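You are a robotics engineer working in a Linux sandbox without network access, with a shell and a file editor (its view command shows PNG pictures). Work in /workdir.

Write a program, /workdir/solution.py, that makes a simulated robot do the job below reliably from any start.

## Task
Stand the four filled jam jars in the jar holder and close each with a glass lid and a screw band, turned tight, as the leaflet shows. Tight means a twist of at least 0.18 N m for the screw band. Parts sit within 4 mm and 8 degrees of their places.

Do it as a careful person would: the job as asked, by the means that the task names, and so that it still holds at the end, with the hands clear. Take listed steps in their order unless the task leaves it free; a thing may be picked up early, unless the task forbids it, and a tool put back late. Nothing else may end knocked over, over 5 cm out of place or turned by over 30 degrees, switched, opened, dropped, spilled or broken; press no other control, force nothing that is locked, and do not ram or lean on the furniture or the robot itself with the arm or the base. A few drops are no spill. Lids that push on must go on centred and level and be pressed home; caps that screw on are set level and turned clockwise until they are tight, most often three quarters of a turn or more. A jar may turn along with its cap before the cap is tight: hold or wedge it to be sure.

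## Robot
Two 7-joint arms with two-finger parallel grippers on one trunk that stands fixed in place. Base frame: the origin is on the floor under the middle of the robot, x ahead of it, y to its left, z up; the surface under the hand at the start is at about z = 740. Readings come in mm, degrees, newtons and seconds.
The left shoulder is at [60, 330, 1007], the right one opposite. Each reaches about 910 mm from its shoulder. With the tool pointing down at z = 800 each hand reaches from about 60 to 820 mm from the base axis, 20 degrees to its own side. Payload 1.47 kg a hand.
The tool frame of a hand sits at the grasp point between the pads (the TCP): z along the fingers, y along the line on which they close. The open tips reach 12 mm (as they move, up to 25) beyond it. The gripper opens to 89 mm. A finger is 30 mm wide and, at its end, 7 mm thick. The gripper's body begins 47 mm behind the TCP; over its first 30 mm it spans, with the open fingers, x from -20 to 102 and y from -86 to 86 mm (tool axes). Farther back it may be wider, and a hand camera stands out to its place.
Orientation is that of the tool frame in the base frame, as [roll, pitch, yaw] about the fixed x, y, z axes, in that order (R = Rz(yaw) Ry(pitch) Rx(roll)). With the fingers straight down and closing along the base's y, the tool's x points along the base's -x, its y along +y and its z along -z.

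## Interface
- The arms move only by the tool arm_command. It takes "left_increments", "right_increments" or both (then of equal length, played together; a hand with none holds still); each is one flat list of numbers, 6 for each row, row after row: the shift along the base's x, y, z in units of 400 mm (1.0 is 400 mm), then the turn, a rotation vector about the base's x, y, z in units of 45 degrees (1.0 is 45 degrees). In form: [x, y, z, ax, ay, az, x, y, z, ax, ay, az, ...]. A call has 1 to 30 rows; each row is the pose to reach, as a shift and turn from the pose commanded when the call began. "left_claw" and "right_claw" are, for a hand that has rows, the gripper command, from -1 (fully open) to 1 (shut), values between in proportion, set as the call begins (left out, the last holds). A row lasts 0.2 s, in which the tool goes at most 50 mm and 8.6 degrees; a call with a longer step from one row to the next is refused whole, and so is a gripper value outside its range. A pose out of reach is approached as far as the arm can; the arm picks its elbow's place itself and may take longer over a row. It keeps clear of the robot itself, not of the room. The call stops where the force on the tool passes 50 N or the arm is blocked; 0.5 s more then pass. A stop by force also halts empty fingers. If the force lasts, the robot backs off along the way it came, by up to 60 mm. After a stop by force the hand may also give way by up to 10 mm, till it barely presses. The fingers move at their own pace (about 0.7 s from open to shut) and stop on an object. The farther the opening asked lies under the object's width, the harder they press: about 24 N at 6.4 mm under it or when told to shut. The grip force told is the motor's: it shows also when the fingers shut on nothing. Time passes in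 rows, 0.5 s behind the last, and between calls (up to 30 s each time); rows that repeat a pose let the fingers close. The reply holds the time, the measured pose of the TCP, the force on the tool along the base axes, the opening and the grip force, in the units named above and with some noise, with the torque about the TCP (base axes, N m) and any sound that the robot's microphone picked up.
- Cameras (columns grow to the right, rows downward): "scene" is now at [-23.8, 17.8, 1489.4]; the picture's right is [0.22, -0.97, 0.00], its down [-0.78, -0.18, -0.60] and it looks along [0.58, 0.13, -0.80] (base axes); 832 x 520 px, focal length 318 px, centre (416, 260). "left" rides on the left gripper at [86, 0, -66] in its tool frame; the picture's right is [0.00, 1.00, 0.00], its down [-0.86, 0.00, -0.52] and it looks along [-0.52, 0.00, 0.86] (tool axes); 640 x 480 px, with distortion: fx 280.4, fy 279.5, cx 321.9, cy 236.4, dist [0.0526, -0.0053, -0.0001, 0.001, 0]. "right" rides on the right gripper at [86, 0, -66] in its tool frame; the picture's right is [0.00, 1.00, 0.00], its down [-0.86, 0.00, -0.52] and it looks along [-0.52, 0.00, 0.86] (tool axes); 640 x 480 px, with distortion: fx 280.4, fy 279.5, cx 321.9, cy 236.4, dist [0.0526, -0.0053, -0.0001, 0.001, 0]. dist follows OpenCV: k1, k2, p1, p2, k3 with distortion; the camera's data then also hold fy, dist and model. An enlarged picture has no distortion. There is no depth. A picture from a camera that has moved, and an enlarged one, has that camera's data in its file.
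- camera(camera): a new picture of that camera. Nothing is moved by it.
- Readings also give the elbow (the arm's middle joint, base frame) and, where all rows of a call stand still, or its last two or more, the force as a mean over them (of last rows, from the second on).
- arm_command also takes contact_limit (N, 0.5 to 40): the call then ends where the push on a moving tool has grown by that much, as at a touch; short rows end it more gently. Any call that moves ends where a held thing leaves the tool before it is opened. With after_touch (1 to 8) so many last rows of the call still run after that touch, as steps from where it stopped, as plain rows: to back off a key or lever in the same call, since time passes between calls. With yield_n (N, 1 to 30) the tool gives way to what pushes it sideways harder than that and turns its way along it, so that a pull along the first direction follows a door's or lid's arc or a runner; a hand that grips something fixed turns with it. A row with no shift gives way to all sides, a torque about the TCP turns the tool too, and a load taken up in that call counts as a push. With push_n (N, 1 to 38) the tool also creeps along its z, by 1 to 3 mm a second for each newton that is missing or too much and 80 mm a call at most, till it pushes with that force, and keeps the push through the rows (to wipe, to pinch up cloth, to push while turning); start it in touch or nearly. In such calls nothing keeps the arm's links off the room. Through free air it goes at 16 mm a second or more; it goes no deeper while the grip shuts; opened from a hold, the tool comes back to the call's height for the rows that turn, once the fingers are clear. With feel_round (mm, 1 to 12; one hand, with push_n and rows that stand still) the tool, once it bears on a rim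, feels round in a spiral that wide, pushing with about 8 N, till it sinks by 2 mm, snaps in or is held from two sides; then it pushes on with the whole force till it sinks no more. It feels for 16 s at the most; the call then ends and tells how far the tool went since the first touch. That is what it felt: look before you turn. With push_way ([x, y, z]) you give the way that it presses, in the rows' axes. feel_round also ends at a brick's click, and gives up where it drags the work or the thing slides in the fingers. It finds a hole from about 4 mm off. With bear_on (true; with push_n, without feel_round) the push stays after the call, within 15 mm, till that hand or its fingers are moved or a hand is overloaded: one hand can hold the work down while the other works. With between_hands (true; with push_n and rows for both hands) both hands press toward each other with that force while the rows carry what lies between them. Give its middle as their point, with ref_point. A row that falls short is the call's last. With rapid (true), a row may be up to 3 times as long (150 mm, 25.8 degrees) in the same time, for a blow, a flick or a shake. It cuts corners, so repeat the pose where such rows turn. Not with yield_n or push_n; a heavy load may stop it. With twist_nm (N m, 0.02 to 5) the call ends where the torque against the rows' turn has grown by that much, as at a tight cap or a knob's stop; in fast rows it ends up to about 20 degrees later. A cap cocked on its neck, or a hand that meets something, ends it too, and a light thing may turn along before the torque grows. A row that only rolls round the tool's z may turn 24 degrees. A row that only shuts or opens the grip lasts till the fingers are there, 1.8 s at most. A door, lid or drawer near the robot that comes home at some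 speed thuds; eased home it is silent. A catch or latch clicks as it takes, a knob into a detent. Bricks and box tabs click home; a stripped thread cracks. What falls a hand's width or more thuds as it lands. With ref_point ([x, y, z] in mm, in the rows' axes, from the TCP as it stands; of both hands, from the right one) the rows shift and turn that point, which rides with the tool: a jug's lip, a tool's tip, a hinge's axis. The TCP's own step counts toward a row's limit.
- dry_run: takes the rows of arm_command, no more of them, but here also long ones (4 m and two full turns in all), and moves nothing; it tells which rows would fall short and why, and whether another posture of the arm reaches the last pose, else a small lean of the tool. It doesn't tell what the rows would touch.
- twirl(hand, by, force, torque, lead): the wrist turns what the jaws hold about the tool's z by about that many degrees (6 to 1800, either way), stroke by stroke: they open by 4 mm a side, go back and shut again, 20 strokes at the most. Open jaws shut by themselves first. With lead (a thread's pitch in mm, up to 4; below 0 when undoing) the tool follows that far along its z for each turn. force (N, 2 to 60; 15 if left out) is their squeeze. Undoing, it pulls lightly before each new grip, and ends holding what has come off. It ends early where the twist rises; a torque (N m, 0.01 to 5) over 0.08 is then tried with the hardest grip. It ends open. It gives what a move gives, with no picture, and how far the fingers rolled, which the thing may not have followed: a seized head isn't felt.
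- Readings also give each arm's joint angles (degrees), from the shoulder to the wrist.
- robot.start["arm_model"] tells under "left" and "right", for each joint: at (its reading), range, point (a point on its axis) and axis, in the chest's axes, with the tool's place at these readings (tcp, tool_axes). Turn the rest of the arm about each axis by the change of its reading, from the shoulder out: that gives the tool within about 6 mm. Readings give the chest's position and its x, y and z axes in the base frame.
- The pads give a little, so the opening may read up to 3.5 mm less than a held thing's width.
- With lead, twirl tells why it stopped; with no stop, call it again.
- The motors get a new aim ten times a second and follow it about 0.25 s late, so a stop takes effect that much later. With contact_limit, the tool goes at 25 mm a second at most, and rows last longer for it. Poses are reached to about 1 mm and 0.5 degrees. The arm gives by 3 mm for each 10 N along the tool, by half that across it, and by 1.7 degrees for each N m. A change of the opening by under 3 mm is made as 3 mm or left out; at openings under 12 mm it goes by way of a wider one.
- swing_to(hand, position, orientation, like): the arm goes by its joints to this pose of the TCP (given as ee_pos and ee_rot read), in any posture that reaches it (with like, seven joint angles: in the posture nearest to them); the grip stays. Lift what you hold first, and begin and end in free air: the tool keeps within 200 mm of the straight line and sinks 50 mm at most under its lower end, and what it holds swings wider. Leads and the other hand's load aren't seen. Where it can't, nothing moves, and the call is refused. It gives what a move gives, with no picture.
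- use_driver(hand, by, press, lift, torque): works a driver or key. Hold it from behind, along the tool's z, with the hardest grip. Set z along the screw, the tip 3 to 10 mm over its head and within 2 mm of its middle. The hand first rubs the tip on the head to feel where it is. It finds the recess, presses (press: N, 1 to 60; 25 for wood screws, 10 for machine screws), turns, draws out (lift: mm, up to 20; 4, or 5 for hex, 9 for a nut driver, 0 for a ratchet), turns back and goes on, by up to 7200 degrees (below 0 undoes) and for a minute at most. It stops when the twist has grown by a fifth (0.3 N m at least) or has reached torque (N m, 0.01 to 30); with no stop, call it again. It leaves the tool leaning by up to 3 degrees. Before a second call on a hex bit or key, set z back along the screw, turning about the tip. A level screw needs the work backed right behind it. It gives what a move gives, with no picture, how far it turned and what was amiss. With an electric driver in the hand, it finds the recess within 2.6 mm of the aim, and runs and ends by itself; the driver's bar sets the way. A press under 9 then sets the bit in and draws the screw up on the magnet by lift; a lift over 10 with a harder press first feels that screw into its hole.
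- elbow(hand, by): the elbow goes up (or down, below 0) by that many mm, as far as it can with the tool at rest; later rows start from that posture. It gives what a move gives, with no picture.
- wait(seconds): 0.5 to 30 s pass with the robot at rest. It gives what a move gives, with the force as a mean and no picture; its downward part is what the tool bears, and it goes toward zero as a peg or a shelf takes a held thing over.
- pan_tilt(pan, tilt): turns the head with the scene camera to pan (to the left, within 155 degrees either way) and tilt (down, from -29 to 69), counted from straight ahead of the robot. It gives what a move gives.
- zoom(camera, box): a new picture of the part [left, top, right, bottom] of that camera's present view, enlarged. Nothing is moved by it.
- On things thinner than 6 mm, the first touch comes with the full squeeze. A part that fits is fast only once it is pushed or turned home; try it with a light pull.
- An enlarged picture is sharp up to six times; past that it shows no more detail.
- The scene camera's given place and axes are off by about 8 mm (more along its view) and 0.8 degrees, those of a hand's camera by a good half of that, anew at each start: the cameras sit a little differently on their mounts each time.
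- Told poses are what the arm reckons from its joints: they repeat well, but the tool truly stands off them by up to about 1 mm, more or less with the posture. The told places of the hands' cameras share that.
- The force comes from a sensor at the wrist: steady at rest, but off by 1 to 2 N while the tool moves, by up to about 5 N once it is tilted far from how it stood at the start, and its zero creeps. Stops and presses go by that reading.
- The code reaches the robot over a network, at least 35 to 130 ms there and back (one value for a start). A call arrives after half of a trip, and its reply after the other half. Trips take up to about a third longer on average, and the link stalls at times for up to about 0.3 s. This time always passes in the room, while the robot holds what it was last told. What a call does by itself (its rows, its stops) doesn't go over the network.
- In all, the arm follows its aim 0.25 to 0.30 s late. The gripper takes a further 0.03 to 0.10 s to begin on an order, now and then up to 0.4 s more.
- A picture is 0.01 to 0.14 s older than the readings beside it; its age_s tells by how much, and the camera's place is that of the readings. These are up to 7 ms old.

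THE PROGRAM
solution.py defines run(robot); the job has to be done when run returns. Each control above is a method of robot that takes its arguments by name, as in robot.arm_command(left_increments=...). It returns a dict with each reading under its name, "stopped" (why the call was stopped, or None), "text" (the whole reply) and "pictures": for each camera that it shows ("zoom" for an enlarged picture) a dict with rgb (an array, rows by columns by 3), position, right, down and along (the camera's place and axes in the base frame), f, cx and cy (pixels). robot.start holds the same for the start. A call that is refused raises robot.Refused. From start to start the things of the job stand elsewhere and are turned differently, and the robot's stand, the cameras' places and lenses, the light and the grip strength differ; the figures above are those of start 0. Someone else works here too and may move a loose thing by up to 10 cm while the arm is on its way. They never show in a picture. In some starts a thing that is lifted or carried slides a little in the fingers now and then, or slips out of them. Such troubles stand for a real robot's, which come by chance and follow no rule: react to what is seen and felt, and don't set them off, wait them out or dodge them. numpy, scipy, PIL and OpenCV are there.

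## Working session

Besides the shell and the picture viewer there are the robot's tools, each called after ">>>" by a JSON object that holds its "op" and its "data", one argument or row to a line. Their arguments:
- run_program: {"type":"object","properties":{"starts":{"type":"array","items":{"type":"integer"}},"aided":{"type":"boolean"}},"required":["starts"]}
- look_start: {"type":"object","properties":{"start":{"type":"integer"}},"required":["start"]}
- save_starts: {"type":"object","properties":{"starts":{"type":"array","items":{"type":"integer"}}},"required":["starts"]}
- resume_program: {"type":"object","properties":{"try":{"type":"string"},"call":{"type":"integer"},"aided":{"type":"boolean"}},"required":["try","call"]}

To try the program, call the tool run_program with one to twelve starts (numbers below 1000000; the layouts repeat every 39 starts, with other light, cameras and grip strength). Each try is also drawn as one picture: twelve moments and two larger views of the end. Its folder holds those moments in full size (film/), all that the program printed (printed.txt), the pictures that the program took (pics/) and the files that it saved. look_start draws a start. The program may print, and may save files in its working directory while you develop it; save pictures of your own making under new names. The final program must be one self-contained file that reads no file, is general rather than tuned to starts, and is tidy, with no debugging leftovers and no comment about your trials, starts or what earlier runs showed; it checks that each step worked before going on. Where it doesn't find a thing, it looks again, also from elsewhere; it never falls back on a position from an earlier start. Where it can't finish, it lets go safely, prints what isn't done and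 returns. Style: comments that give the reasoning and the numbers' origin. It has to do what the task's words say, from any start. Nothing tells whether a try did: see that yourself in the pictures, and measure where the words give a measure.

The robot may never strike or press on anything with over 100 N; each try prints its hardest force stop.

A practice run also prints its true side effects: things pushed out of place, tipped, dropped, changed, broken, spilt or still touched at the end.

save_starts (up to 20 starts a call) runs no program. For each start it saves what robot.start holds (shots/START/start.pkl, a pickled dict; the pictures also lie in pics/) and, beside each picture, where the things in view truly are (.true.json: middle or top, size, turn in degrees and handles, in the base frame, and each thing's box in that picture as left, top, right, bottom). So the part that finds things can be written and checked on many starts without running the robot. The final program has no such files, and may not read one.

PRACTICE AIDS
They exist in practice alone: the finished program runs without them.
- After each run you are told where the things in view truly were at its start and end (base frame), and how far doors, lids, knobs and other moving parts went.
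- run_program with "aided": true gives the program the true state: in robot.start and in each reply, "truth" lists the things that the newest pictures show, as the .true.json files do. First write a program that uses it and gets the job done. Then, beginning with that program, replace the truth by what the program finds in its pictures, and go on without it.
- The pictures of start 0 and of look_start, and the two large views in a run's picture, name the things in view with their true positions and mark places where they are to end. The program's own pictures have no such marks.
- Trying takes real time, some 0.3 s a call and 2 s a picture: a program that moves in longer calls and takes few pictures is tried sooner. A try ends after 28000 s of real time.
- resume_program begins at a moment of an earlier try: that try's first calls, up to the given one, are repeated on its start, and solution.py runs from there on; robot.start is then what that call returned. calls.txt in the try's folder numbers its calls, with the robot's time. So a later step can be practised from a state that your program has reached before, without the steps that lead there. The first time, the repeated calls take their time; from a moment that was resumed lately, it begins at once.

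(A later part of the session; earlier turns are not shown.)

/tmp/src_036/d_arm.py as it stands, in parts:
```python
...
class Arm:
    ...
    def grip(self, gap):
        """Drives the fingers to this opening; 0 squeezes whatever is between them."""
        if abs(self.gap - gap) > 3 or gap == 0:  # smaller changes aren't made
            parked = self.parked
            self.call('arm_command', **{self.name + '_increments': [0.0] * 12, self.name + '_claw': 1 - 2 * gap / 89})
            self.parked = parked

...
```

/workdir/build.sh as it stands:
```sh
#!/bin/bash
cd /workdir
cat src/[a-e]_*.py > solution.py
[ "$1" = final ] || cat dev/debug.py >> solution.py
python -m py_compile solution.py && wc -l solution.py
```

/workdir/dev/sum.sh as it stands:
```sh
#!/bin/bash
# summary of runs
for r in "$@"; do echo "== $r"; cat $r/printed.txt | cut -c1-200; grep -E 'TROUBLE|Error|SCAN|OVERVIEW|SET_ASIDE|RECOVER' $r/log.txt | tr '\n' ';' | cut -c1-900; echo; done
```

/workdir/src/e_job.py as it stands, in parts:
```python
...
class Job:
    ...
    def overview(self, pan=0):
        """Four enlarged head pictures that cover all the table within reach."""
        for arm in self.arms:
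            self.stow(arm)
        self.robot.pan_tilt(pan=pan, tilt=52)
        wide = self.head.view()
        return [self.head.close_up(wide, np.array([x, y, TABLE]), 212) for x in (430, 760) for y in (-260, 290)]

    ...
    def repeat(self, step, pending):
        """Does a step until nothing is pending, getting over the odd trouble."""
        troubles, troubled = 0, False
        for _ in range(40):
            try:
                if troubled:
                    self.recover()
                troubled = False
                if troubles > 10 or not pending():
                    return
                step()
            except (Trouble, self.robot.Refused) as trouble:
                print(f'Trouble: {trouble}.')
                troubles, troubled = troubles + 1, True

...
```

View /workdir/runs/037_start83/film.png

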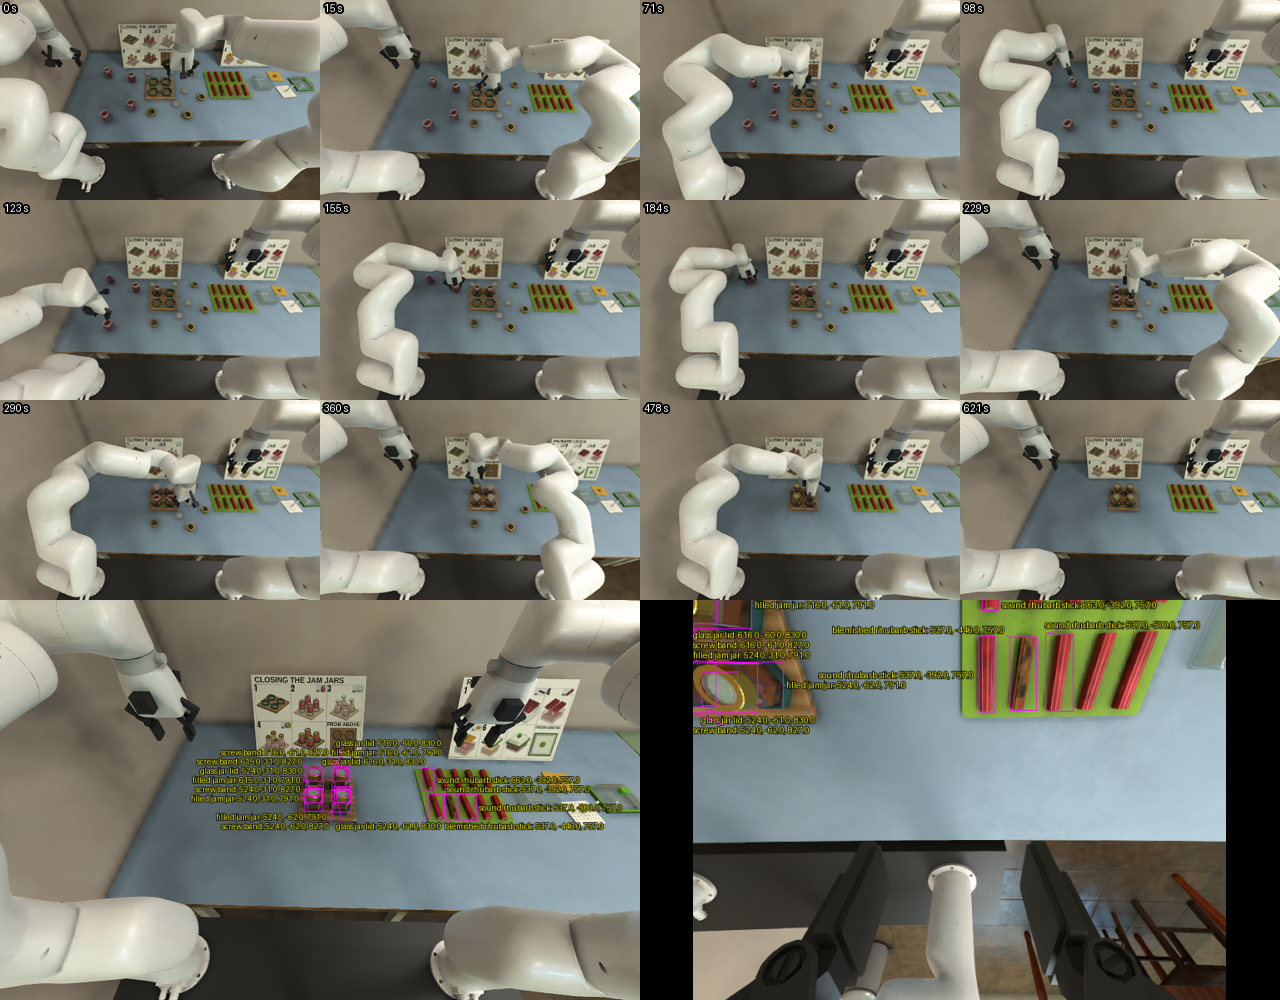

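>>> {"op": "run_program", "data": {
  "starts": [88,89,90,91,92,93,94,95,96,97],
  "aided": false
}}

```text
start 88: the program ran to its end; ended at 591 s after 369 calls; force stops 0; side effects: none; picture: runs/038_start88/film.png
truly, at the start (base frame, mm): filled jam jar middle [526.0, 345.0, 777.0], turned 117.0 degrees; glass jar lid middle [387.0, 84.0, 748.0], turned -112.0 degrees; filled jam jar middle [743.0, 448.0, 777.0], turned 167.0 degrees; glass jar lid middle [723.0, 17.0, 748.0], turned -159.0 degrees; filled jam jar middle [713.0, 179.0, 777.0], turned 109.0 degrees; glass jar lid middle [590.0, -84.0, 748.0], turned 0.0 degrees; filled jam jar middle [649.0, 295.0, 777.0], turned -106.0 degrees; glass jar lid middle [502.0, 247.0, 748.0], turned -20.0 degrees; screw band middle [513.0, -77.0, 750.0], turned -69.0 degrees; screw band middle [407.0, -129.0, 750.0], turned 89.0 degrees; screw band middle [543.0, -203.0, 750.0], turned -114.0 degrees; screw band middle [725.0, -186.0, 750.0], turned 85.0 degrees; sound rhubarb stick middle [537.0, -292.0, 757.0], turned 3.0 degrees; blemished rhubarb stick middle [537.0, -346.0, 757.0], turned -2.0 degrees; sound rhubarb stick middle [663.0, -292.0, 757.0], turned 0.0 degrees; sound rhubarb stick middle [537.0, -400.0, 757.0], turned 4.0 degrees
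truly, at the end (base frame, mm): filled jam jar middle [616.0, 39.0, 791.0], turned -30.0 degrees; glass jar lid middle [617.0, 39.0, 830.0], turned -98.0 degrees; filled jam jar middle [524.0, 131.0, 791.0], turned 149.0 degrees; glass jar lid middle [616.0, 131.0, 830.0], turned -163.0 degrees; filled jam jar middle [616.0, 131.0, 791.0], turned 87.0 degrees; glass jar lid middle [524.0, 39.0, 830.0], turned -2.0 degrees; filled jam jar middle [524.0, 39.0, 791.0], turned -91.0 degrees; glass jar lid middle [524.0, 132.0, 830.0], turned -36.0 degrees; screw band middle [616.0, 39.0, 827.0], turned -165.0 degrees; screw band middle [616.0, 131.0, 827.0], turned 18.0 degrees; screw band middle [524.0, 131.0, 827.0], turned -175.0 degrees; screw band middle [524.0, 39.0, 827.0], turned -30.0 degrees; blemished rhubarb stick middle [537.0, -346.0, 757.0], turned -2.0 degrees; sound rhubarb stick middle [537.0, -400.0, 757.0], turned 4.0 degrees; sound rhubarb stick middle [537.0, -292.0, 757.0], turned 3.0 degrees; sound rhubarb stick middle [537.0, -454.0, 757.0], turned -3.0 degrees
All four jars are closed tight.

start 89: the program ran to its end; ended at 587 s after 372 calls; force stops 0; side effects: none; picture: runs/038_start89/film.png
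truly, at the start (base frame, mm): filled jam jar middle [433.0, 129.0, 777.0], turned -29.0 degrees; glass jar lid middle [631.0, -95.0, 748.0], turned -179.0 degrees; filled jam jar middle [553.0, 316.0, 777.0], turned 94.0 degrees; glass jar lid middle [881.0, -241.0, 748.0], turned 32.0 degrees; filled jam jar middle [639.0, 190.0, 777.0], turned -78.0 degrees; glass jar lid middle [757.0, -134.0, 748.0], turned 13.0 degrees; filled jam jar middle [655.0, 392.0, 777.0], turned -46.0 degrees; glass jar lid middle [773.0, 33.0, 748.0], turned 122.0 degrees; screw band middle [380.0, -154.0, 750.0], turned -129.0 degrees; screw band middle [482.0, -109.0, 750.0], turned 103.0 degrees; screw band middle [665.0, -197.0, 750.0], turned 136.0 degrees; screw band middle [769.0, -228.0, 750.0], turned -3.0 degrees; sound rhubarb stick middle [587.0, -558.0, 757.0], turned -1.0 degrees; sound rhubarb stick middle [587.0, -504.0, 757.0], turned -3.0 degrees; sound rhubarb stick middle [587.0, -450.0, 757.0], turned 3.0 degrees; sound rhubarb stick middle [713.0, -558.0, 757.0], turned -3.0 degrees
truly, at the end (base frame, mm): filled jam jar middle [574.0, -11.0, 791.0], turned -92.0 degrees; glass jar lid middle [666.0, -10.0, 830.0], turned -150.0 degrees; filled jam jar middle [666.0, 81.0, 791.0], turned 90.0 degrees; glass jar lid middle [574.0, 82.0, 830.0], turned 61.0 degrees; filled jam jar middle [667.0, -11.0, 791.0], turned 89.0 degrees; glass jar lid middle [574.0, -11.0, 830.0], turned 26.0 degrees; filled jam jar middle [574.0, 81.0, 791.0], turned -91.0 degrees; glass jar lid middle [666.0, 81.0, 830.0], turned 123.0 degrees; screw band middle [666.0, 81.0, 827.0], turned 168.0 degrees; screw band middle [667.0, -11.0, 827.0], turned 39.0 degrees; screw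 band middle [574.0, -11.0, 827.0], turned 53.0 degrees; screw band middle [574.0, 81.0, 827.0], turned -72.0 degrees; sound rhubarb stick middle [587.0, -342.0, 757.0], turned 3.0 degrees; blemished rhubarb stick middle [587.0, -396.0, 757.0], turned -2.0 degrees; sound rhubarb stick middle [587.0, -450.0, 757.0], turned 3.0 degrees; sound rhubarb stick middle [587.0, -504.0, 757.0], turned -3.0 degrees
All four jars are closed tight.

start 90: the program ran to its end; ended at 609 s after 385 calls; force stops 0; side effects: none; picture: runs/038_start90/film.png
truly, at the start (base frame, mm): filled jam jar middle [717.0, 339.0, 777.0], turned 78.0 degrees; glass jar lid middle [573.0, -57.0, 748.0], turned -73.0 degrees; filled jam jar middle [512.0, 494.0, 777.0], turned -70.0 degrees; glass jar lid middle [404.0, -70.0, 748.0], turned 144.0 degrees; filled jam jar middle [725.0, 118.0, 777.0], turned 105.0 degrees; glass jar lid middle [422.0, 233.0, 748.0], turned -64.0 degrees; filled jam jar middle [569.0, 311.0, 777.0], turned -110.0 degrees; glass jar lid middle [665.0, -10.0, 748.0], turned -19.0 degrees; screw band middle [488.0, -142.0, 750.0], turned 57.0 degrees; screw band middle [800.0, -216.0, 750.0], turned 115.0 degrees; screw band middle [738.0, -28.0, 750.0], turned -178.0 degrees; screw band middle [658.0, -137.0, 750.0], turned -78.0 degrees; sound rhubarb stick middle [537.0, -242.0, 757.0], turned 3.0 degrees; blemished rhubarb stick middle [537.0, -296.0, 757.0], turned -2.0 degrees; sound rhubarb stick middle [663.0, -242.0, 757.0], turned 0.0 degrees; sound rhubarb stick middle [537.0, -350.0, 757.0], turned 4.0 degrees
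truly, at the end (base frame, mm): filled jam jar middle [524.0, 89.0, 791.0], turned 90.0 degrees; glass jar lid middle [616.0, 90.0, 830.0], turned -57.0 degrees; filled jam jar middle [616.0, 89.0, 791.0], turned -89.0 degrees; glass jar lid middle [617.0, 182.0, 830.0], turned 174.0 degrees; filled jam jar middle [524.0, 181.0, 791.0], turned 90.0 degrees; glass jar lid middle [525.0, 181.0, 830.0], turned -48.0 degrees; filled jam jar middle [616.0, 181.0, 791.0], turned 148.0 degrees; glass jar lid middle [525.0, 89.0, 830.0], turned -18.0 degrees; screw band middle [616.0, 181.0, 827.0], turned -20.0 degrees; screw band middle [524.0, 181.0, 827.0], turned 49.0 degrees; screw band middle [524.0, 89.0, 827.0], turned 100.0 degrees; screw band middle [616.0, 89.0, 827.0], turned 164.0 degrees; sound rhubarb stick middle [537.0, -350.0, 757.0], turned 4.0 degrees; blemished rhubarb stick middle [537.0, -296.0, 757.0], turned -2.0 degrees; sound rhubarb stick middle [537.0, -404.0, 757.0], turned -3.0 degrees; sound rhubarb stick middle [537.0, -242.0, 757.0], turned 3.0 degrees
All four jars are closed tight.

start 91: the program ran to its end; ended at 583 s after 383 calls; force stops 0; side effects: none; picture: runs/038_start91/film.png
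truly, at the start (base frame, mm): filled jam jar middle [461.0, 214.0, 777.0], turned -24.0 degrees; glass jar lid middle [510.0, -150.0, 748.0], turned -141.0 degrees; filled jam jar middle [585.0, 190.0, 777.0], turned -28.0 degrees; glass jar lid middle [723.0, 2.0, 748.0], turned 178.0 degrees; filled jam jar middle [779.0, 199.0, 777.0], turned -67.0 degrees; glass jar lid middle [650.0, -206.0, 748.0], turned -86.0 degrees; filled jam jar middle [588.0, 286.0, 777.0], turned 37.0 degrees; glass jar lid middle [338.0, -86.0, 748.0], turned 53.0 degrees; screw band middle [385.0, -171.0, 750.0], turned 1.0 degrees; screw band middle [398.0, 7.0, 750.0], turned -158.0 degrees; screw band middle [722.0, -89.0, 750.0], turned 52.0 degrees; screw band middle [568.0, -279.0, 750.0], turned 91.0 degrees; sound rhubarb stick middle [537.0, -392.0, 757.0], turned 3.0 degrees; blemished rhubarb stick middle [537.0, -446.0, 757.0], turned -2.0 degrees; sound rhubarb stick middle [663.0, -392.0, 757.0], turned 0.0 degrees; sound rhubarb stick middle [537.0, -500.0, 757.0], turned 3.0 degrees
truly, at the end (base frame, mm): filled jam jar middle [616.0, -61.0, 791.0], turned -151.0 degrees; glass jar lid middle [525.0, -62.0, 830.0], turned -129.0 degrees; filled jam jar middle [524.0, 30.0, 791.0], turned -30.0 degrees; glass jar lid middle [616.0, -61.0, 830.0], turned 179.0 degrees; filled jam jar middle [524.0, -61.0, 791.0], turned -33.0 degrees; glass jar lid middle [524.0, 30.0, 830.0], turned -55.0 degrees; filled jam jar middle [616.0, 31.0, 791.0], turned 31.0 degrees; glass jar lid middle [616.0, 30.0, 830.0], turned 67.0 degrees; screw band middle [524.0, -61.0, 827.0], turned -87.0 degrees; screw band middle [524.0, 30.0, 827.0], turned 116.0 degrees; screw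 band middle [616.0, -60.0, 827.0], turned -45.0 degrees; screw band middle [616.0, 31.0, 827.0], turned 14.0 degrees; sound rhubarb stick middle [537.0, -392.0, 757.0], turned 3.0 degrees; blemished rhubarb stick middle [537.0, -446.0, 757.0], turned -2.0 degrees; sound rhubarb stick middle [537.0, -500.0, 757.0], turned 3.0 degrees; sound rhubarb stick middle [663.0, -392.0, 757.0], turned 0.0 degrees
Trouble: the left arm was stopped in row 5 (left hand): the held thing left the tool; the commanded pose is now the measured one.
All four jars are closed tight.

start 92: the program ran to its end; ended at 574 s after 371 calls; force stops 0; side effects: none; picture: runs/038_start92/film.png
truly, at the start (base frame, mm): filled jam jar middle [479.0, 290.0, 777.0], turned 6.0 degrees; glass jar lid middle [401.0, -120.0, 748.0], turned -155.0 degrees; filled jam jar middle [728.0, 391.0, 777.0], turned -73.0 degrees; glass jar lid middle [593.0, -132.0, 748.0], turned -101.0 degrees; filled jam jar middle [709.0, -52.0, 777.0], turned -44.0 degrees; glass jar lid middle [680.0, 206.0, 748.0], turned 175.0 degrees; filled jam jar middle [590.0, 272.0, 777.0], turned 78.0 degrees; glass jar lid middle [756.0, -222.0, 748.0], turned 177.0 degrees; screw band middle [395.0, 54.0, 750.0], turned 110.0 degrees; screw band middle [678.0, -137.0, 750.0], turned 1.0 degrees; screw band middle [516.0, -195.0, 750.0], turned 82.0 degrees; screw band middle [677.0, -238.0, 750.0], turned -60.0 degrees; sound rhubarb stick middle [537.0, -558.0, 757.0], turned -1.0 degrees; sound rhubarb stick middle [537.0, -504.0, 757.0], turned -3.0 degrees; sound rhubarb stick middle [537.0, -450.0, 757.0], turned 3.0 degrees; sound rhubarb stick middle [663.0, -558.0, 757.0], turned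 -3.0 degrees
truly, at the end (base frame, mm): filled jam jar middle [616.0, -11.0, 791.0], turned -31.0 degrees; glass jar lid middle [617.0, 81.0, 830.0], turned -129.0 degrees; filled jam jar middle [524.0, 81.0, 791.0], turned -89.0 degrees; glass jar lid middle [523.0, 81.0, 830.0], turned -85.0 degrees; filled jam jar middle [616.0, 81.0, 791.0], turned 28.0 degrees; glass jar lid middle [617.0, -11.0, 830.0], turned 158.0 degrees; filled jam jar middle [524.0, -11.0, 791.0], turned 28.0 degrees; glass jar lid middle [524.0, -10.0, 830.0], turned -163.0 degrees; screw band middle [616.0, 81.0, 827.0], turned -10.0 degrees; screw band middle [524.0, 81.0, 827.0], turned -86.0 degrees; screw band middle [616.0, -11.0, 827.0], turned 3.0 degrees; screw band middle [524.0, -11.0, 827.0], turned -96.0 degrees; sound rhubarb stick middle [537.0, -342.0, 757.0], turned 3.0 degrees; blemished rhubarb stick middle [537.0, -396.0, 757.0], turned -2.0 degrees; sound rhubarb stick middle [537.0, -450.0, 757.0], turned 3.0 degrees; sound rhubarb stick middle [537.0, -504.0, 757.0], turned -3.0 degrees
All four jars are closed tight.

start 93: the program ran to its end; ended at 565 s after 369 calls; force stops 0; side effects: none; picture: runs/038_start93/film.png
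truly, at the start (base frame, mm): filled jam jar middle [715.0, 76.0, 777.0], turned 150.0 degrees; glass jar lid middle [443.0, -313.0, 748.0], turned 0.0 degrees; filled jam jar middle [612.0, 118.0, 777.0], turned 17.0 degrees; glass jar lid middle [444.0, -249.0, 748.0], turned -94.0 degrees; filled jam jar middle [482.0, 88.0, 777.0], turned -47.0 degrees; glass jar lid middle [832.0, -333.0, 748.0], turned -36.0 degrees; filled jam jar middle [697.0, 249.0, 777.0], turned -102.0 degrees; glass jar lid middle [591.0, -360.0, 748.0], turned -98.0 degrees; screw band middle [641.0, -278.0, 750.0], turned 97.0 degrees; screw band middle [407.0, -41.0, 750.0], turned 110.0 degrees; screw band middle [750.0, -319.0, 750.0], turned -106.0 degrees; screw band middle [726.0, -17.0, 750.0], turned 58.0 degrees; sound rhubarb stick middle [537.0, -442.0, 757.0], turned 3.0 degrees
truly, at the end (base frame, mm): filled jam jar middle [524.0, -111.0, 791.0], turned 89.0 degrees; glass jar lid middle [617.0, -110.0, 830.0], turned 15.0 degrees; filled jam jar middle [616.0, -19.0, 791.0], turned -30.0 degrees; glass jar lid middle [616.0, -19.0, 830.0], turned -80.0 degrees; filled jam jar middle [616.0, -110.0, 791.0], turned -30.0 degrees; glass jar lid middle [524.0, -111.0, 830.0], turned -7.0 degrees; filled jam jar middle [523.0, -19.0, 791.0], turned 149.0 degrees; glass jar lid middle [523.0, -19.0, 830.0], turned -69.0 degrees; screw band middle [616.0, -110.0, 827.0], turned 6.0 degrees; screw band middle [523.0, -19.0, 827.0], turned 5.0 degrees; screw band middle [616.0, -19.0, 827.0], turned -163.0 degrees; screw band middle [524.0, -111.0, 827.0], turned -34.0 degrees; sound rhubarb stick middle [537.0, -442.0, 757.0], turned 3.0 degrees; blemished rhubarb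 stick middle [537.0, -496.0, 757.0], turned -2.0 degrees; sound rhubarb stick middle [663.0, -442.0, 757.0], turned 0.0 degrees; sound rhubarb stick middle [537.0, -550.0, 757.0], turned 4.0 degrees
All four jars are closed tight.

start 94: the program ran to its end; ended at 587 s after 390 calls; force stops 0; side effects: none; picture: runs/038_start94/film.png
truly, at the start (base frame, mm): filled jam jar middle [402.0, 250.0, 777.0], turned 128.0 degrees; glass jar lid middle [550.0, 148.0, 748.0], turned 157.0 degrees; filled jam jar middle [649.0, 292.0, 777.0], turned 5.0 degrees; glass jar lid middle [469.0, -173.0, 748.0], turned 89.0 degrees; filled jam jar middle [358.0, -7.0, 777.0], turned -34.0 degrees; glass jar lid middle [679.0, -142.0, 748.0], turned 53.0 degrees; filled jam jar middle [343.0, 108.0, 777.0], turned 162.0 degrees; glass jar lid middle [785.0, -218.0, 748.0], turned -9.0 degrees; screw band middle [695.0, -57.0, 750.0], turned -49.0 degrees; screw band middle [529.0, -293.0, 750.0], turned -156.0 degrees; screw band middle [689.0, -240.0, 750.0], turned -116.0 degrees; screw band middle [807.0, -348.0, 750.0], turned 93.0 degrees; sound rhubarb stick middle [537.0, -392.0, 757.0], turned 3.0 degrees; blemished rhubarb stick middle [537.0, -446.0, 757.0], turned -2.0 degrees; sound rhubarb stick middle [663.0, -392.0, 757.0], turned 0.0 degrees; sound rhubarb stick middle [537.0, -500.0, 757.0], turned 4.0 degrees
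truly, at the end (base frame, mm): filled jam jar middle [524.0, -61.0, 791.0], turned 89.0 degrees; glass jar lid middle [617.0, 31.0, 830.0], turned 154.0 degrees; filled jam jar middle [616.0, -60.0, 791.0], turned -151.0 degrees; glass jar lid middle [615.0, -60.0, 830.0], turned 99.0 degrees; filled jam jar middle [525.0, 31.0, 791.0], turned -30.0 degrees; glass jar lid middle [524.0, -60.0, 830.0], turned 64.0 degrees; filled jam jar middle [616.0, 31.0, 791.0], turned -151.0 degrees; glass jar lid middle [525.0, 31.0, 830.0], turned 20.0 degrees; screw band middle [616.0, -60.0, 827.0], turned -149.0 degrees; screw band middle [524.0, -61.0, 827.0], turned 175.0 degrees; screw band middle [616.0, 31.0, 827.0], turned -155.0 degrees; screw band middle [525.0, 31.0, 827.0], turned 37.0 degrees; sound rhubarb stick middle [537.0, -392.0, 757.0], turned 3.0 degrees; blemished rhubarb stick middle [537.0, -446.0, 757.0], turned -2.0 degrees; sound rhubarb stick middle [537.0, -500.0, 757.0], turned 4.0 degrees; sound rhubarb stick middle [663.0, -392.0, 757.0], turned 0.0 degrees
Trouble: the right arm was stopped in row 6 (right hand): the held thing left the tool; the commanded pose is now the measured one.
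Trouble: the lid is no longer held.
All four jars are closed tight.

start 95: the program ran to its end; ended at 571 s after 371 calls; force stops 0; side effects: none; picture: runs/038_start95/film.png
truly, at the start (base frame, mm): filled jam jar middle [410.0, 31.0, 777.0], turned -33.0 degrees; glass jar lid middle [388.0, -100.0, 748.0], turned -47.0 degrees; filled jam jar middle [500.0, 169.0, 777.0], turned 24.0 degrees; glass jar lid middle [673.0, -211.0, 748.0], turned -26.0 degrees; filled jam jar middle [694.0, 118.0, 777.0], turned -112.0 degrees; glass jar lid middle [555.0, 85.0, 748.0], turned -156.0 degrees; filled jam jar middle [710.0, 252.0, 777.0], turned 2.0 degrees; glass jar lid middle [563.0, -256.0, 748.0], turned 177.0 degrees; screw band middle [272.0, -222.0, 750.0], turned 110.0 degrees; screw band middle [477.0, -230.0, 750.0], turned 96.0 degrees; screw band middle [412.0, -335.0, 750.0], turned 42.0 degrees; screw band middle [715.0, -343.0, 750.0], turned 14.0 degrees; sound rhubarb stick middle [537.0, -442.0, 757.0], turned 3.0 degrees; blemished rhubarb stick middle [537.0, -496.0, 757.0], turned -2.0 degrees; sound rhubarb stick middle [663.0, -442.0, 757.0], turned 0.0 degrees
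truly, at the end (base frame, mm): filled jam jar middle [617.0, -111.0, 791.0], turned -150.0 degrees; glass jar lid middle [617.0, -19.0, 830.0], turned -44.0 degrees; filled jam jar middle [616.0, -19.0, 791.0], turned -32.0 degrees; glass jar lid middle [525.0, -110.0, 830.0], turned -10.0 degrees; filled jam jar middle [524.0, -19.0, 791.0], turned -150.0 degrees; glass jar lid middle [523.0, -19.0, 830.0], turned -158.0 degrees; filled jam jar middle [525.0, -110.0, 791.0], turned -31.0 degrees; glass jar lid middle [616.0, -111.0, 830.0], turned -168.0 degrees; screw band middle [525.0, -110.0, 827.0], turned 38.0 degrees; screw band middle [524.0, -19.0, 827.0], turned 27.0 degrees; screw band middle [616.0, -19.0, 827.0], turned -33.0 degrees; screw band middle [617.0, -111.0, 827.0], turned -55.0 degrees; sound rhubarb stick middle [537.0, -442.0, 757.0], turned 3.0 degrees; blemished rhubarb stick middle [537.0, -496.0, 757.0], turned -2.0 degrees; sound rhubarb stick middle [663.0, -442.0, 757.0], turned 0.0 degrees; sound rhubarb stick middle [537.0, -550.0, 757.0], turned 4.0 degrees
All four jars are closed tight.

start 96: the program ran to its end; ended at 641 s after 386 calls; force stops 0; side effects: none; picture: runs/038_start96/film.png
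truly, at the start (base frame, mm): filled jam jar middle [374.0, 250.0, 777.0], turned 85.0 degrees; glass jar lid middle [560.0, 143.0, 748.0], turned 85.0 degrees; filled jam jar middle [492.0, 322.0, 777.0], turned 45.0 degrees; glass jar lid middle [446.0, -15.0, 748.0], turned 102.0 degrees; filled jam jar middle [752.0, 88.0, 777.0], turned -5.0 degrees; glass jar lid middle [743.0, -153.0, 748.0], turned 47.0 degrees; filled jam jar middle [654.0, 186.0, 777.0], turned 23.0 degrees; glass jar lid middle [658.0, -263.0, 748.0], turned 174.0 degrees; screw band middle [531.0, -153.0, 750.0], turned -34.0 degrees; screw band middle [612.0, -165.0, 750.0], turned -10.0 degrees; screw band middle [542.0, -288.0, 750.0], turned -157.0 degrees; screw band middle [848.0, -262.0, 750.0], turned -140.0 degrees; sound rhubarb stick middle [587.0, -392.0, 757.0], turned 3.0 degrees
truly, at the end (base frame, mm): filled jam jar middle [666.0, -61.0, 791.0], turned 90.0 degrees; glass jar lid middle [574.0, -61.0, 830.0], turned 69.0 degrees; filled jam jar middle [666.0, 31.0, 791.0], turned -32.0 degrees; glass jar lid middle [667.0, 32.0, 830.0], turned 110.0 degrees; filled jam jar middle [574.0, 31.0, 791.0], turned 29.0 degrees; glass jar lid middle [574.0, 31.0, 830.0], turned 76.0 degrees; filled jam jar middle [575.0, -61.0, 791.0], turned 29.0 degrees; glass jar lid middle [666.0, -61.0, 830.0], turned -170.0 degrees; screw band middle [666.0, 31.0, 827.0], turned -124.0 degrees; screw band middle [575.0, -61.0, 827.0], turned -91.0 degrees; screw band middle [666.0, -61.0, 827.0], turned 122.0 degrees; screw band middle [574.0, 31.0, 827.0], turned 162.0 degrees; sound rhubarb stick middle [587.0, -392.0, 757.0], turned 3.0 degrees; blemished rhubarb stick middle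 [587.0, -446.0, 757.0], turned -2.0 degrees; sound rhubarb stick middle [587.0, -500.0, 757.0], turned 4.0 degrees; sound rhubarb stick middle [587.0, -554.0, 757.0], turned -3.0 degrees
All four jars are closed tight.

start 97: the program ran to its end; ended at 586 s after 379 calls; force stops 0; side effects: none; picture: runs/038_start97/film.png
truly, at the start (base frame, mm): filled jam jar middle [357.0, 334.0, 777.0], turned 25.0 degrees; glass jar lid middle [476.0, 240.0, 748.0], turned -164.0 degrees; filled jam jar middle [592.0, 320.0, 777.0], turned -156.0 degrees; glass jar lid middle [395.0, 105.0, 748.0], turned -144.0 degrees; filled jam jar middle [593.0, 230.0, 777.0], turned -7.0 degrees; glass jar lid middle [726.0, 161.0, 748.0], turned 85.0 degrees; filled jam jar middle [776.0, 423.0, 777.0], turned -46.0 degrees; glass jar lid middle [730.0, 46.0, 748.0], turned -134.0 degrees; screw band middle [718.0, -79.0, 750.0], turned -26.0 degrees; screw band middle [597.0, -164.0, 750.0], turned 71.0 degrees; screw band middle [493.0, -87.0, 750.0], turned -85.0 degrees; screw band middle [739.0, -182.0, 750.0], turned 10.0 degrees; sound rhubarb stick middle [537.0, -292.0, 757.0], turned 3.0 degrees; blemished rhubarb stick middle [537.0, -346.0, 757.0], turned -2.0 degrees; sound rhubarb stick middle [663.0, -292.0, 757.0], turned 0.0 degrees; sound rhubarb stick middle [537.0, -400.0, 757.0], turned 4.0 degrees
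truly, at the end (base frame, mm): filled jam jar middle [524.0, 40.0, 791.0], turned -31.0 degrees; glass jar lid middle [524.0, 131.0, 830.0], turned -178.0 degrees; filled jam jar middle [616.0, 131.0, 791.0], turned -149.0 degrees; glass jar lid middle [616.0, 40.0, 830.0], turned -142.0 degrees; filled jam jar middle [615.0, 40.0, 791.0], turned -29.0 degrees; glass jar lid middle [616.0, 131.0, 830.0], turned 72.0 degrees; filled jam jar middle [524.0, 131.0, 791.0], turned -89.0 degrees; glass jar lid middle [524.0, 40.0, 830.0], turned -150.0 degrees; screw band middle [524.0, 40.0, 827.0], turned -55.0 degrees; screw band middle [615.0, 40.0, 827.0], turned -1.0 degrees; screw band middle [616.0, 131.0, 827.0], turned -166.0 degrees; screw band middle [524.0, 131.0, 827.0], turned -33.0 degrees; blemished rhubarb stick middle [537.0, -346.0, 757.0], turned -2.0 degrees; sound rhubarb stick middle [537.0, -400.0, 757.0], turned 4.0 degrees; sound rhubarb stick middle [537.0, -292.0, 757.0], turned 3.0 degrees; sound rhubarb stick middle [537.0, -454.0, 757.0], turned -3.0 degrees
All four jars are closed tight.
```

```bash
cd /workdir && dev/sum.sh runs/038_* | grep -v '^$' | grep -v 'All four'; grep -n -B12 -A25 'left the tool' runs/038_start94/log.txt | sed 's/q \[.*\] t/t/' | cut -c1-220
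```

```text
== runs/038_start88
[0] OVERVIEW ;
== runs/038_start89
[0] OVERVIEW ;
== runs/038_start90
[0] OVERVIEW ;[34] SCAN left jar [726.5, 118.0, 740.0];
== runs/038_start91
Trouble: the left arm was stopped in row 5 (left hand): the held thing left the tool; the commanded pose is now the measured one.
[0] OVERVIEW ;[135] RECOVER;[136] OVERVIEW;
== runs/038_start92
[0] OVERVIEW ;
== runs/038_start93
[0] OVERVIEW ;
== runs/038_start94
Trouble: the right arm was stopped in row 6 (right hand): the held thing left the tool; the commanded pose is now the measured one.
Trouble: the lid is no longer held.
[0] OVERVIEW ;[185] RECOVER;[186] SET_ASIDE right ;[190] TROUBLE in set_down the lid is no longer held;[190] TROUBLE in set_aside the lid is no longer held;[190] TROUBLE in recover the lid is no longer held;[190] RECOVER;[191] OVERVIEW;
== runs/038_start95
[0] OVERVIEW ;
== runs/038_start96
[0] OVERVIEW ;[109] SCAN left jar [750.7, 88.5, 740.0];
== runs/038_start97
[0] OVERVIEW ;[82] SCAN left jar [358.5, 333.8, 740.0];
189-[175]     arm_c r [ 480.  -350.  1100.1] [179.9   0.1  -0.1] F [0.1, 0.0, -0.1] gap 56.0 t 220.6   
190-[176]     arm_c l [617.2  33.3 900. ] [-179.9   -0.1   43.4] F [-0.5, -0.3, 0.5] gap 56.0 t 221.6   
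191-[177]     swing l [ 479.8  350.1 1100.2] [179.9  -0.1   0.1] F [-0.3, -0.2, 0.0] gap 56.0 t 223.8   
192-[178]     arm_c r [ 680.4 -142.5  900. ] [179.6   0.  -60.1] F [0.1, -0.2, 0.4] gap 56.0 t 226.5   
193-[179]     arm_c r [ 679.5 -142.2  789. ] [-179.5    0.1  -60. ] F [0.1, 0.1, -0.2] gap 56.0 t 228.1   
194-[181] FIT#65 recognise<hover lid share 0.78 at [ 679.2 -142.7  740. ] moved [-0.6 -0.5  0. ] [0. 0. 0.] 0.1s 
195-[181] FIT#66 recognise<hover lid* share 0.69 at [ 679.6 -143.3  740. ] moved [-0.2 -1.1  0. ] [0. 0. 0.] 0.1s 
196-[181] FIT#67 measure<hover lid share 0.79 at [ 679.4 -142.9  740.3] moved [-0.4 -0.7  0.3] [0. 0. 0.] 0.2s 
197-[181] TAKE right ('lid', [679.0, -143.0, 740.0], 0)  ('pose', 300, 0.0)
198-[182]     arm_c r [ 679.3 -142.7  783.8] [179.8  -0.1 -60. ] F [-0.1, 0.0, 0.0] gap 56.0 t 229.4   
199-[183]     arm_c r [ 679.2 -142.9  767. ] [179.8  -0.1 -60. ] F [0.2, 0.1, -0.2] gap 56.0 t 231.0 lim 4  
200-[184]     arm_c r [ 679.  -142.8  767.7] [179.8  -0.1 -60. ] F [-0.1, 0.1, -0.2] gap 44.0 t 232.7   
201:[185]     arm_c r [ 679.1 -142.8  900.3] [-179.5    0.1  -60. ] F [-0.1, 0.0, -0.2] gap 32.8 t 234.7  stopped in row 6 (right hand): the held thing left the tool; the commanded pose is now the measured one {'heard': 
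202-[185] RECOVER
203-[186]     swing r [ 480.1 -350.2 1100. ] [179.8  -0.2  -0.2] F [0.3, 0.2, -0.1] gap 0.0 t 237.2   
204-[186] SET_ASIDE right 
205-[187]     arm_c r [ 399.6 -299.2  900.3] [-180.     0.4    5.1] F [0.0, 0.0, 0.0] gap 0.0 t 239.2   
206-[188]     arm_c r [ 399.6 -300.4  806.5] [-179.9    0.1    5.1] F [0.4, -0.1, -0.4] gap 0.0 t 240.4   
207-[188] SET_DOWN right [400.0, -300.0, 740.0]   
208-[189]     arm_c r [ 399.9 -300.2  800.7] [180.   -0.2   5.1] F [0.1, 0.3, 0.0] gap 0.0 t 241.2   
209-[190]     arm_c r [ 399.7 -299.9  764.6] [180.   -0.2   5.1] F [-0.1, 0.1, 0.7] gap 0.0 t 245.2 lim 5 stopped in row 17 (right hand): the force on the tool changed by as much as was asked; the commanded pose now  
210-[190] TROUBLE in set_down the lid is no longer held
211-[190] TROUBLE in set_aside the lid is no longer held
212-[190] TROUBLE in recover the lid is no longer held
213-[190] RECOVER
214-[191]     arm_c r [ 399.7 -299.6  764.2] [180.   -0.2   5.1] F [0.2, 0.2, -0.2] gap 55.6 t 246.5   
215-[191] OVERVIEW
216-[192]     arm_c r [ 398.9 -299.7  900.6] [180.   -0.2   5.1] F [0.2, 0.3, -0.4] gap 55.6 t 248.3   
217-[193]     swing r [ 479.7 -350.3 1100.3] [-179.9    0.1   -0.1] F [0.1, 0.3, 0.0] gap 55.6 t 249.9   
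218-[199] FIT#68 recognise<collect lid share 0.73 at [ 785.1 -218.   740. ] moved [ 0.1 -0.5  0. ] [0. 0. 0.] 0.1s 
219-[199] FIT#69 recognise<collect lid* share 0.73 at [ 783.9 -217.8  740. ] moved [-1.1 -0.3  0. ] [0. 0. 0.] 0.1s 
220-[199] FIT#70 recognise<collect lid share 0.77 at [747.5 -90.  740. ] moved [-0.  0.  0.] [0. 0. 0.] 0.1s 
221-[199] FIT#71 recognise<collect lid* share 0.75 at [746.5 -89.7 740. ] moved [-1.   0.3  0. ] [0. 0. 0.] 0.1s 
222-[199] HOVER right ('lid', [747.0, -90.0, 740.0], 0)  ('pose', 0, 22.0)
223-[200]     arm_c r [745.3 -89.4 899.2] [179.6 -21.8   0.1] F [0.5, 0.0, -0.3] gap 55.6 t 256.2   
224-[201]     arm_c r [745.5 -90.1 793.2] [-179.9  -22.3   -0.1] F [0.5, -0.1, -0.4] gap 55.6 t 257.8   
225-[203] FIT#72 recognise<hover lid share 0.81 at [747.  -90.5 740. ] moved [-0.5 -0.6  0. ] [0. 0. 0.] 0.1s 
226-[203] FIT#73 recognise<hover lid* share 0.74 at [747.4 -90.4 740. ] moved [-0.1 -0.4  0. ] [0. 0. 0.] 0.1s 
```

```bash
cd /workdir && python - <<'EOF'
def sub(path, a, b):
    s = open(path).read()
    assert s.count(a) == 1, (path, a, s.count(a))
    open(path, 'w').write(s.replace(a, b))
sub('src/e_job.py',
"""        for arm in self.arms:
            if arm.load and not arm.empty:
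""",
"""        for arm in self.arms:
            if arm.load:
                arm.grip(0)  # fingers that have lost their part take a moment to shut
            if arm.load and not arm.empty:
""")
sub('src/e_job.py',
"""        troubles, troubled = 0, False
""",
"""        troubles, troubled = 0, any(arm.load for arm in self.arms)
""")
EOF
./build.sh; grep -h 'left the tool' runs/03[3-8]_*/log.txt | sed 's/q \[.*\] t/t/' | cut -c1-130
```

```text
1293 solution.py
[161]     arm_c r [482.4  89.  898.4] [179.9   0.1  72.2] F [-0.2, 0.0, -0.3] gap 0.0 t 290.4  stopped in row 5 (right hand): the 
[177]     arm_c l [ 311.  -296.1  888.4] [-179.7   -0.2  -69.3] F [0.1, 0.2, -0.1] gap 0.0 t 326.4  stopped in row 5 (left hand): 
[195]     arm_c l [ 293.5 -309.8  883.7] [179.9   0.1 -72.9] F [0.1, -0.2, 0.3] gap 0.0 t 355.5  stopped in row 5 (left hand): the
[213]     arm_c r [511.9 112.8 899.9] [-179.9    0.2   38.5] F [-0.3, 0.2, -0.5] gap 4.7 t 381.8  stopped in row 5 (right hand): t
[122]     arm_c l [409.9  31.8 880.2] [-179.7    0.2   26.8] F [0.0, 0.3, 0.2] gap 2.8 t 204.0  stopped in row 5 (left hand): the 
<run_path>.Trouble: the left arm was stopped in row 5 (left hand): the held thing left the tool; the commanded pose is now the mea
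[209]     arm_c l [ 319.2 -216.4  898.6] [-179.8    0.     6.2] F [0.0, 0.1, -0.1] gap 0.0 t 336.5  stopped in row 5 (left hand): 
[62]     arm_c l [692.1 364.  894.1] [179.8   0.  119.8] F [-0.1, 0.0, 0.2] gap 0.0 t 107.0  stopped in row 5 (left hand): the hel
[135]     arm_c l [720.    2.8 863.1] [-180.   -12.4  -44.9] F [-0.1, -0.2, 0.0] gap 0.0 t 186.6  stopped in row 5 (left hand): th
[185]     arm_c r [ 679.1 -142.8  900.3] [-179.5    0.1  -60. ] F [-0.1, 0.0, -0.2] gap 32.8 t 234.7  stopped in row 6 (right hand
```

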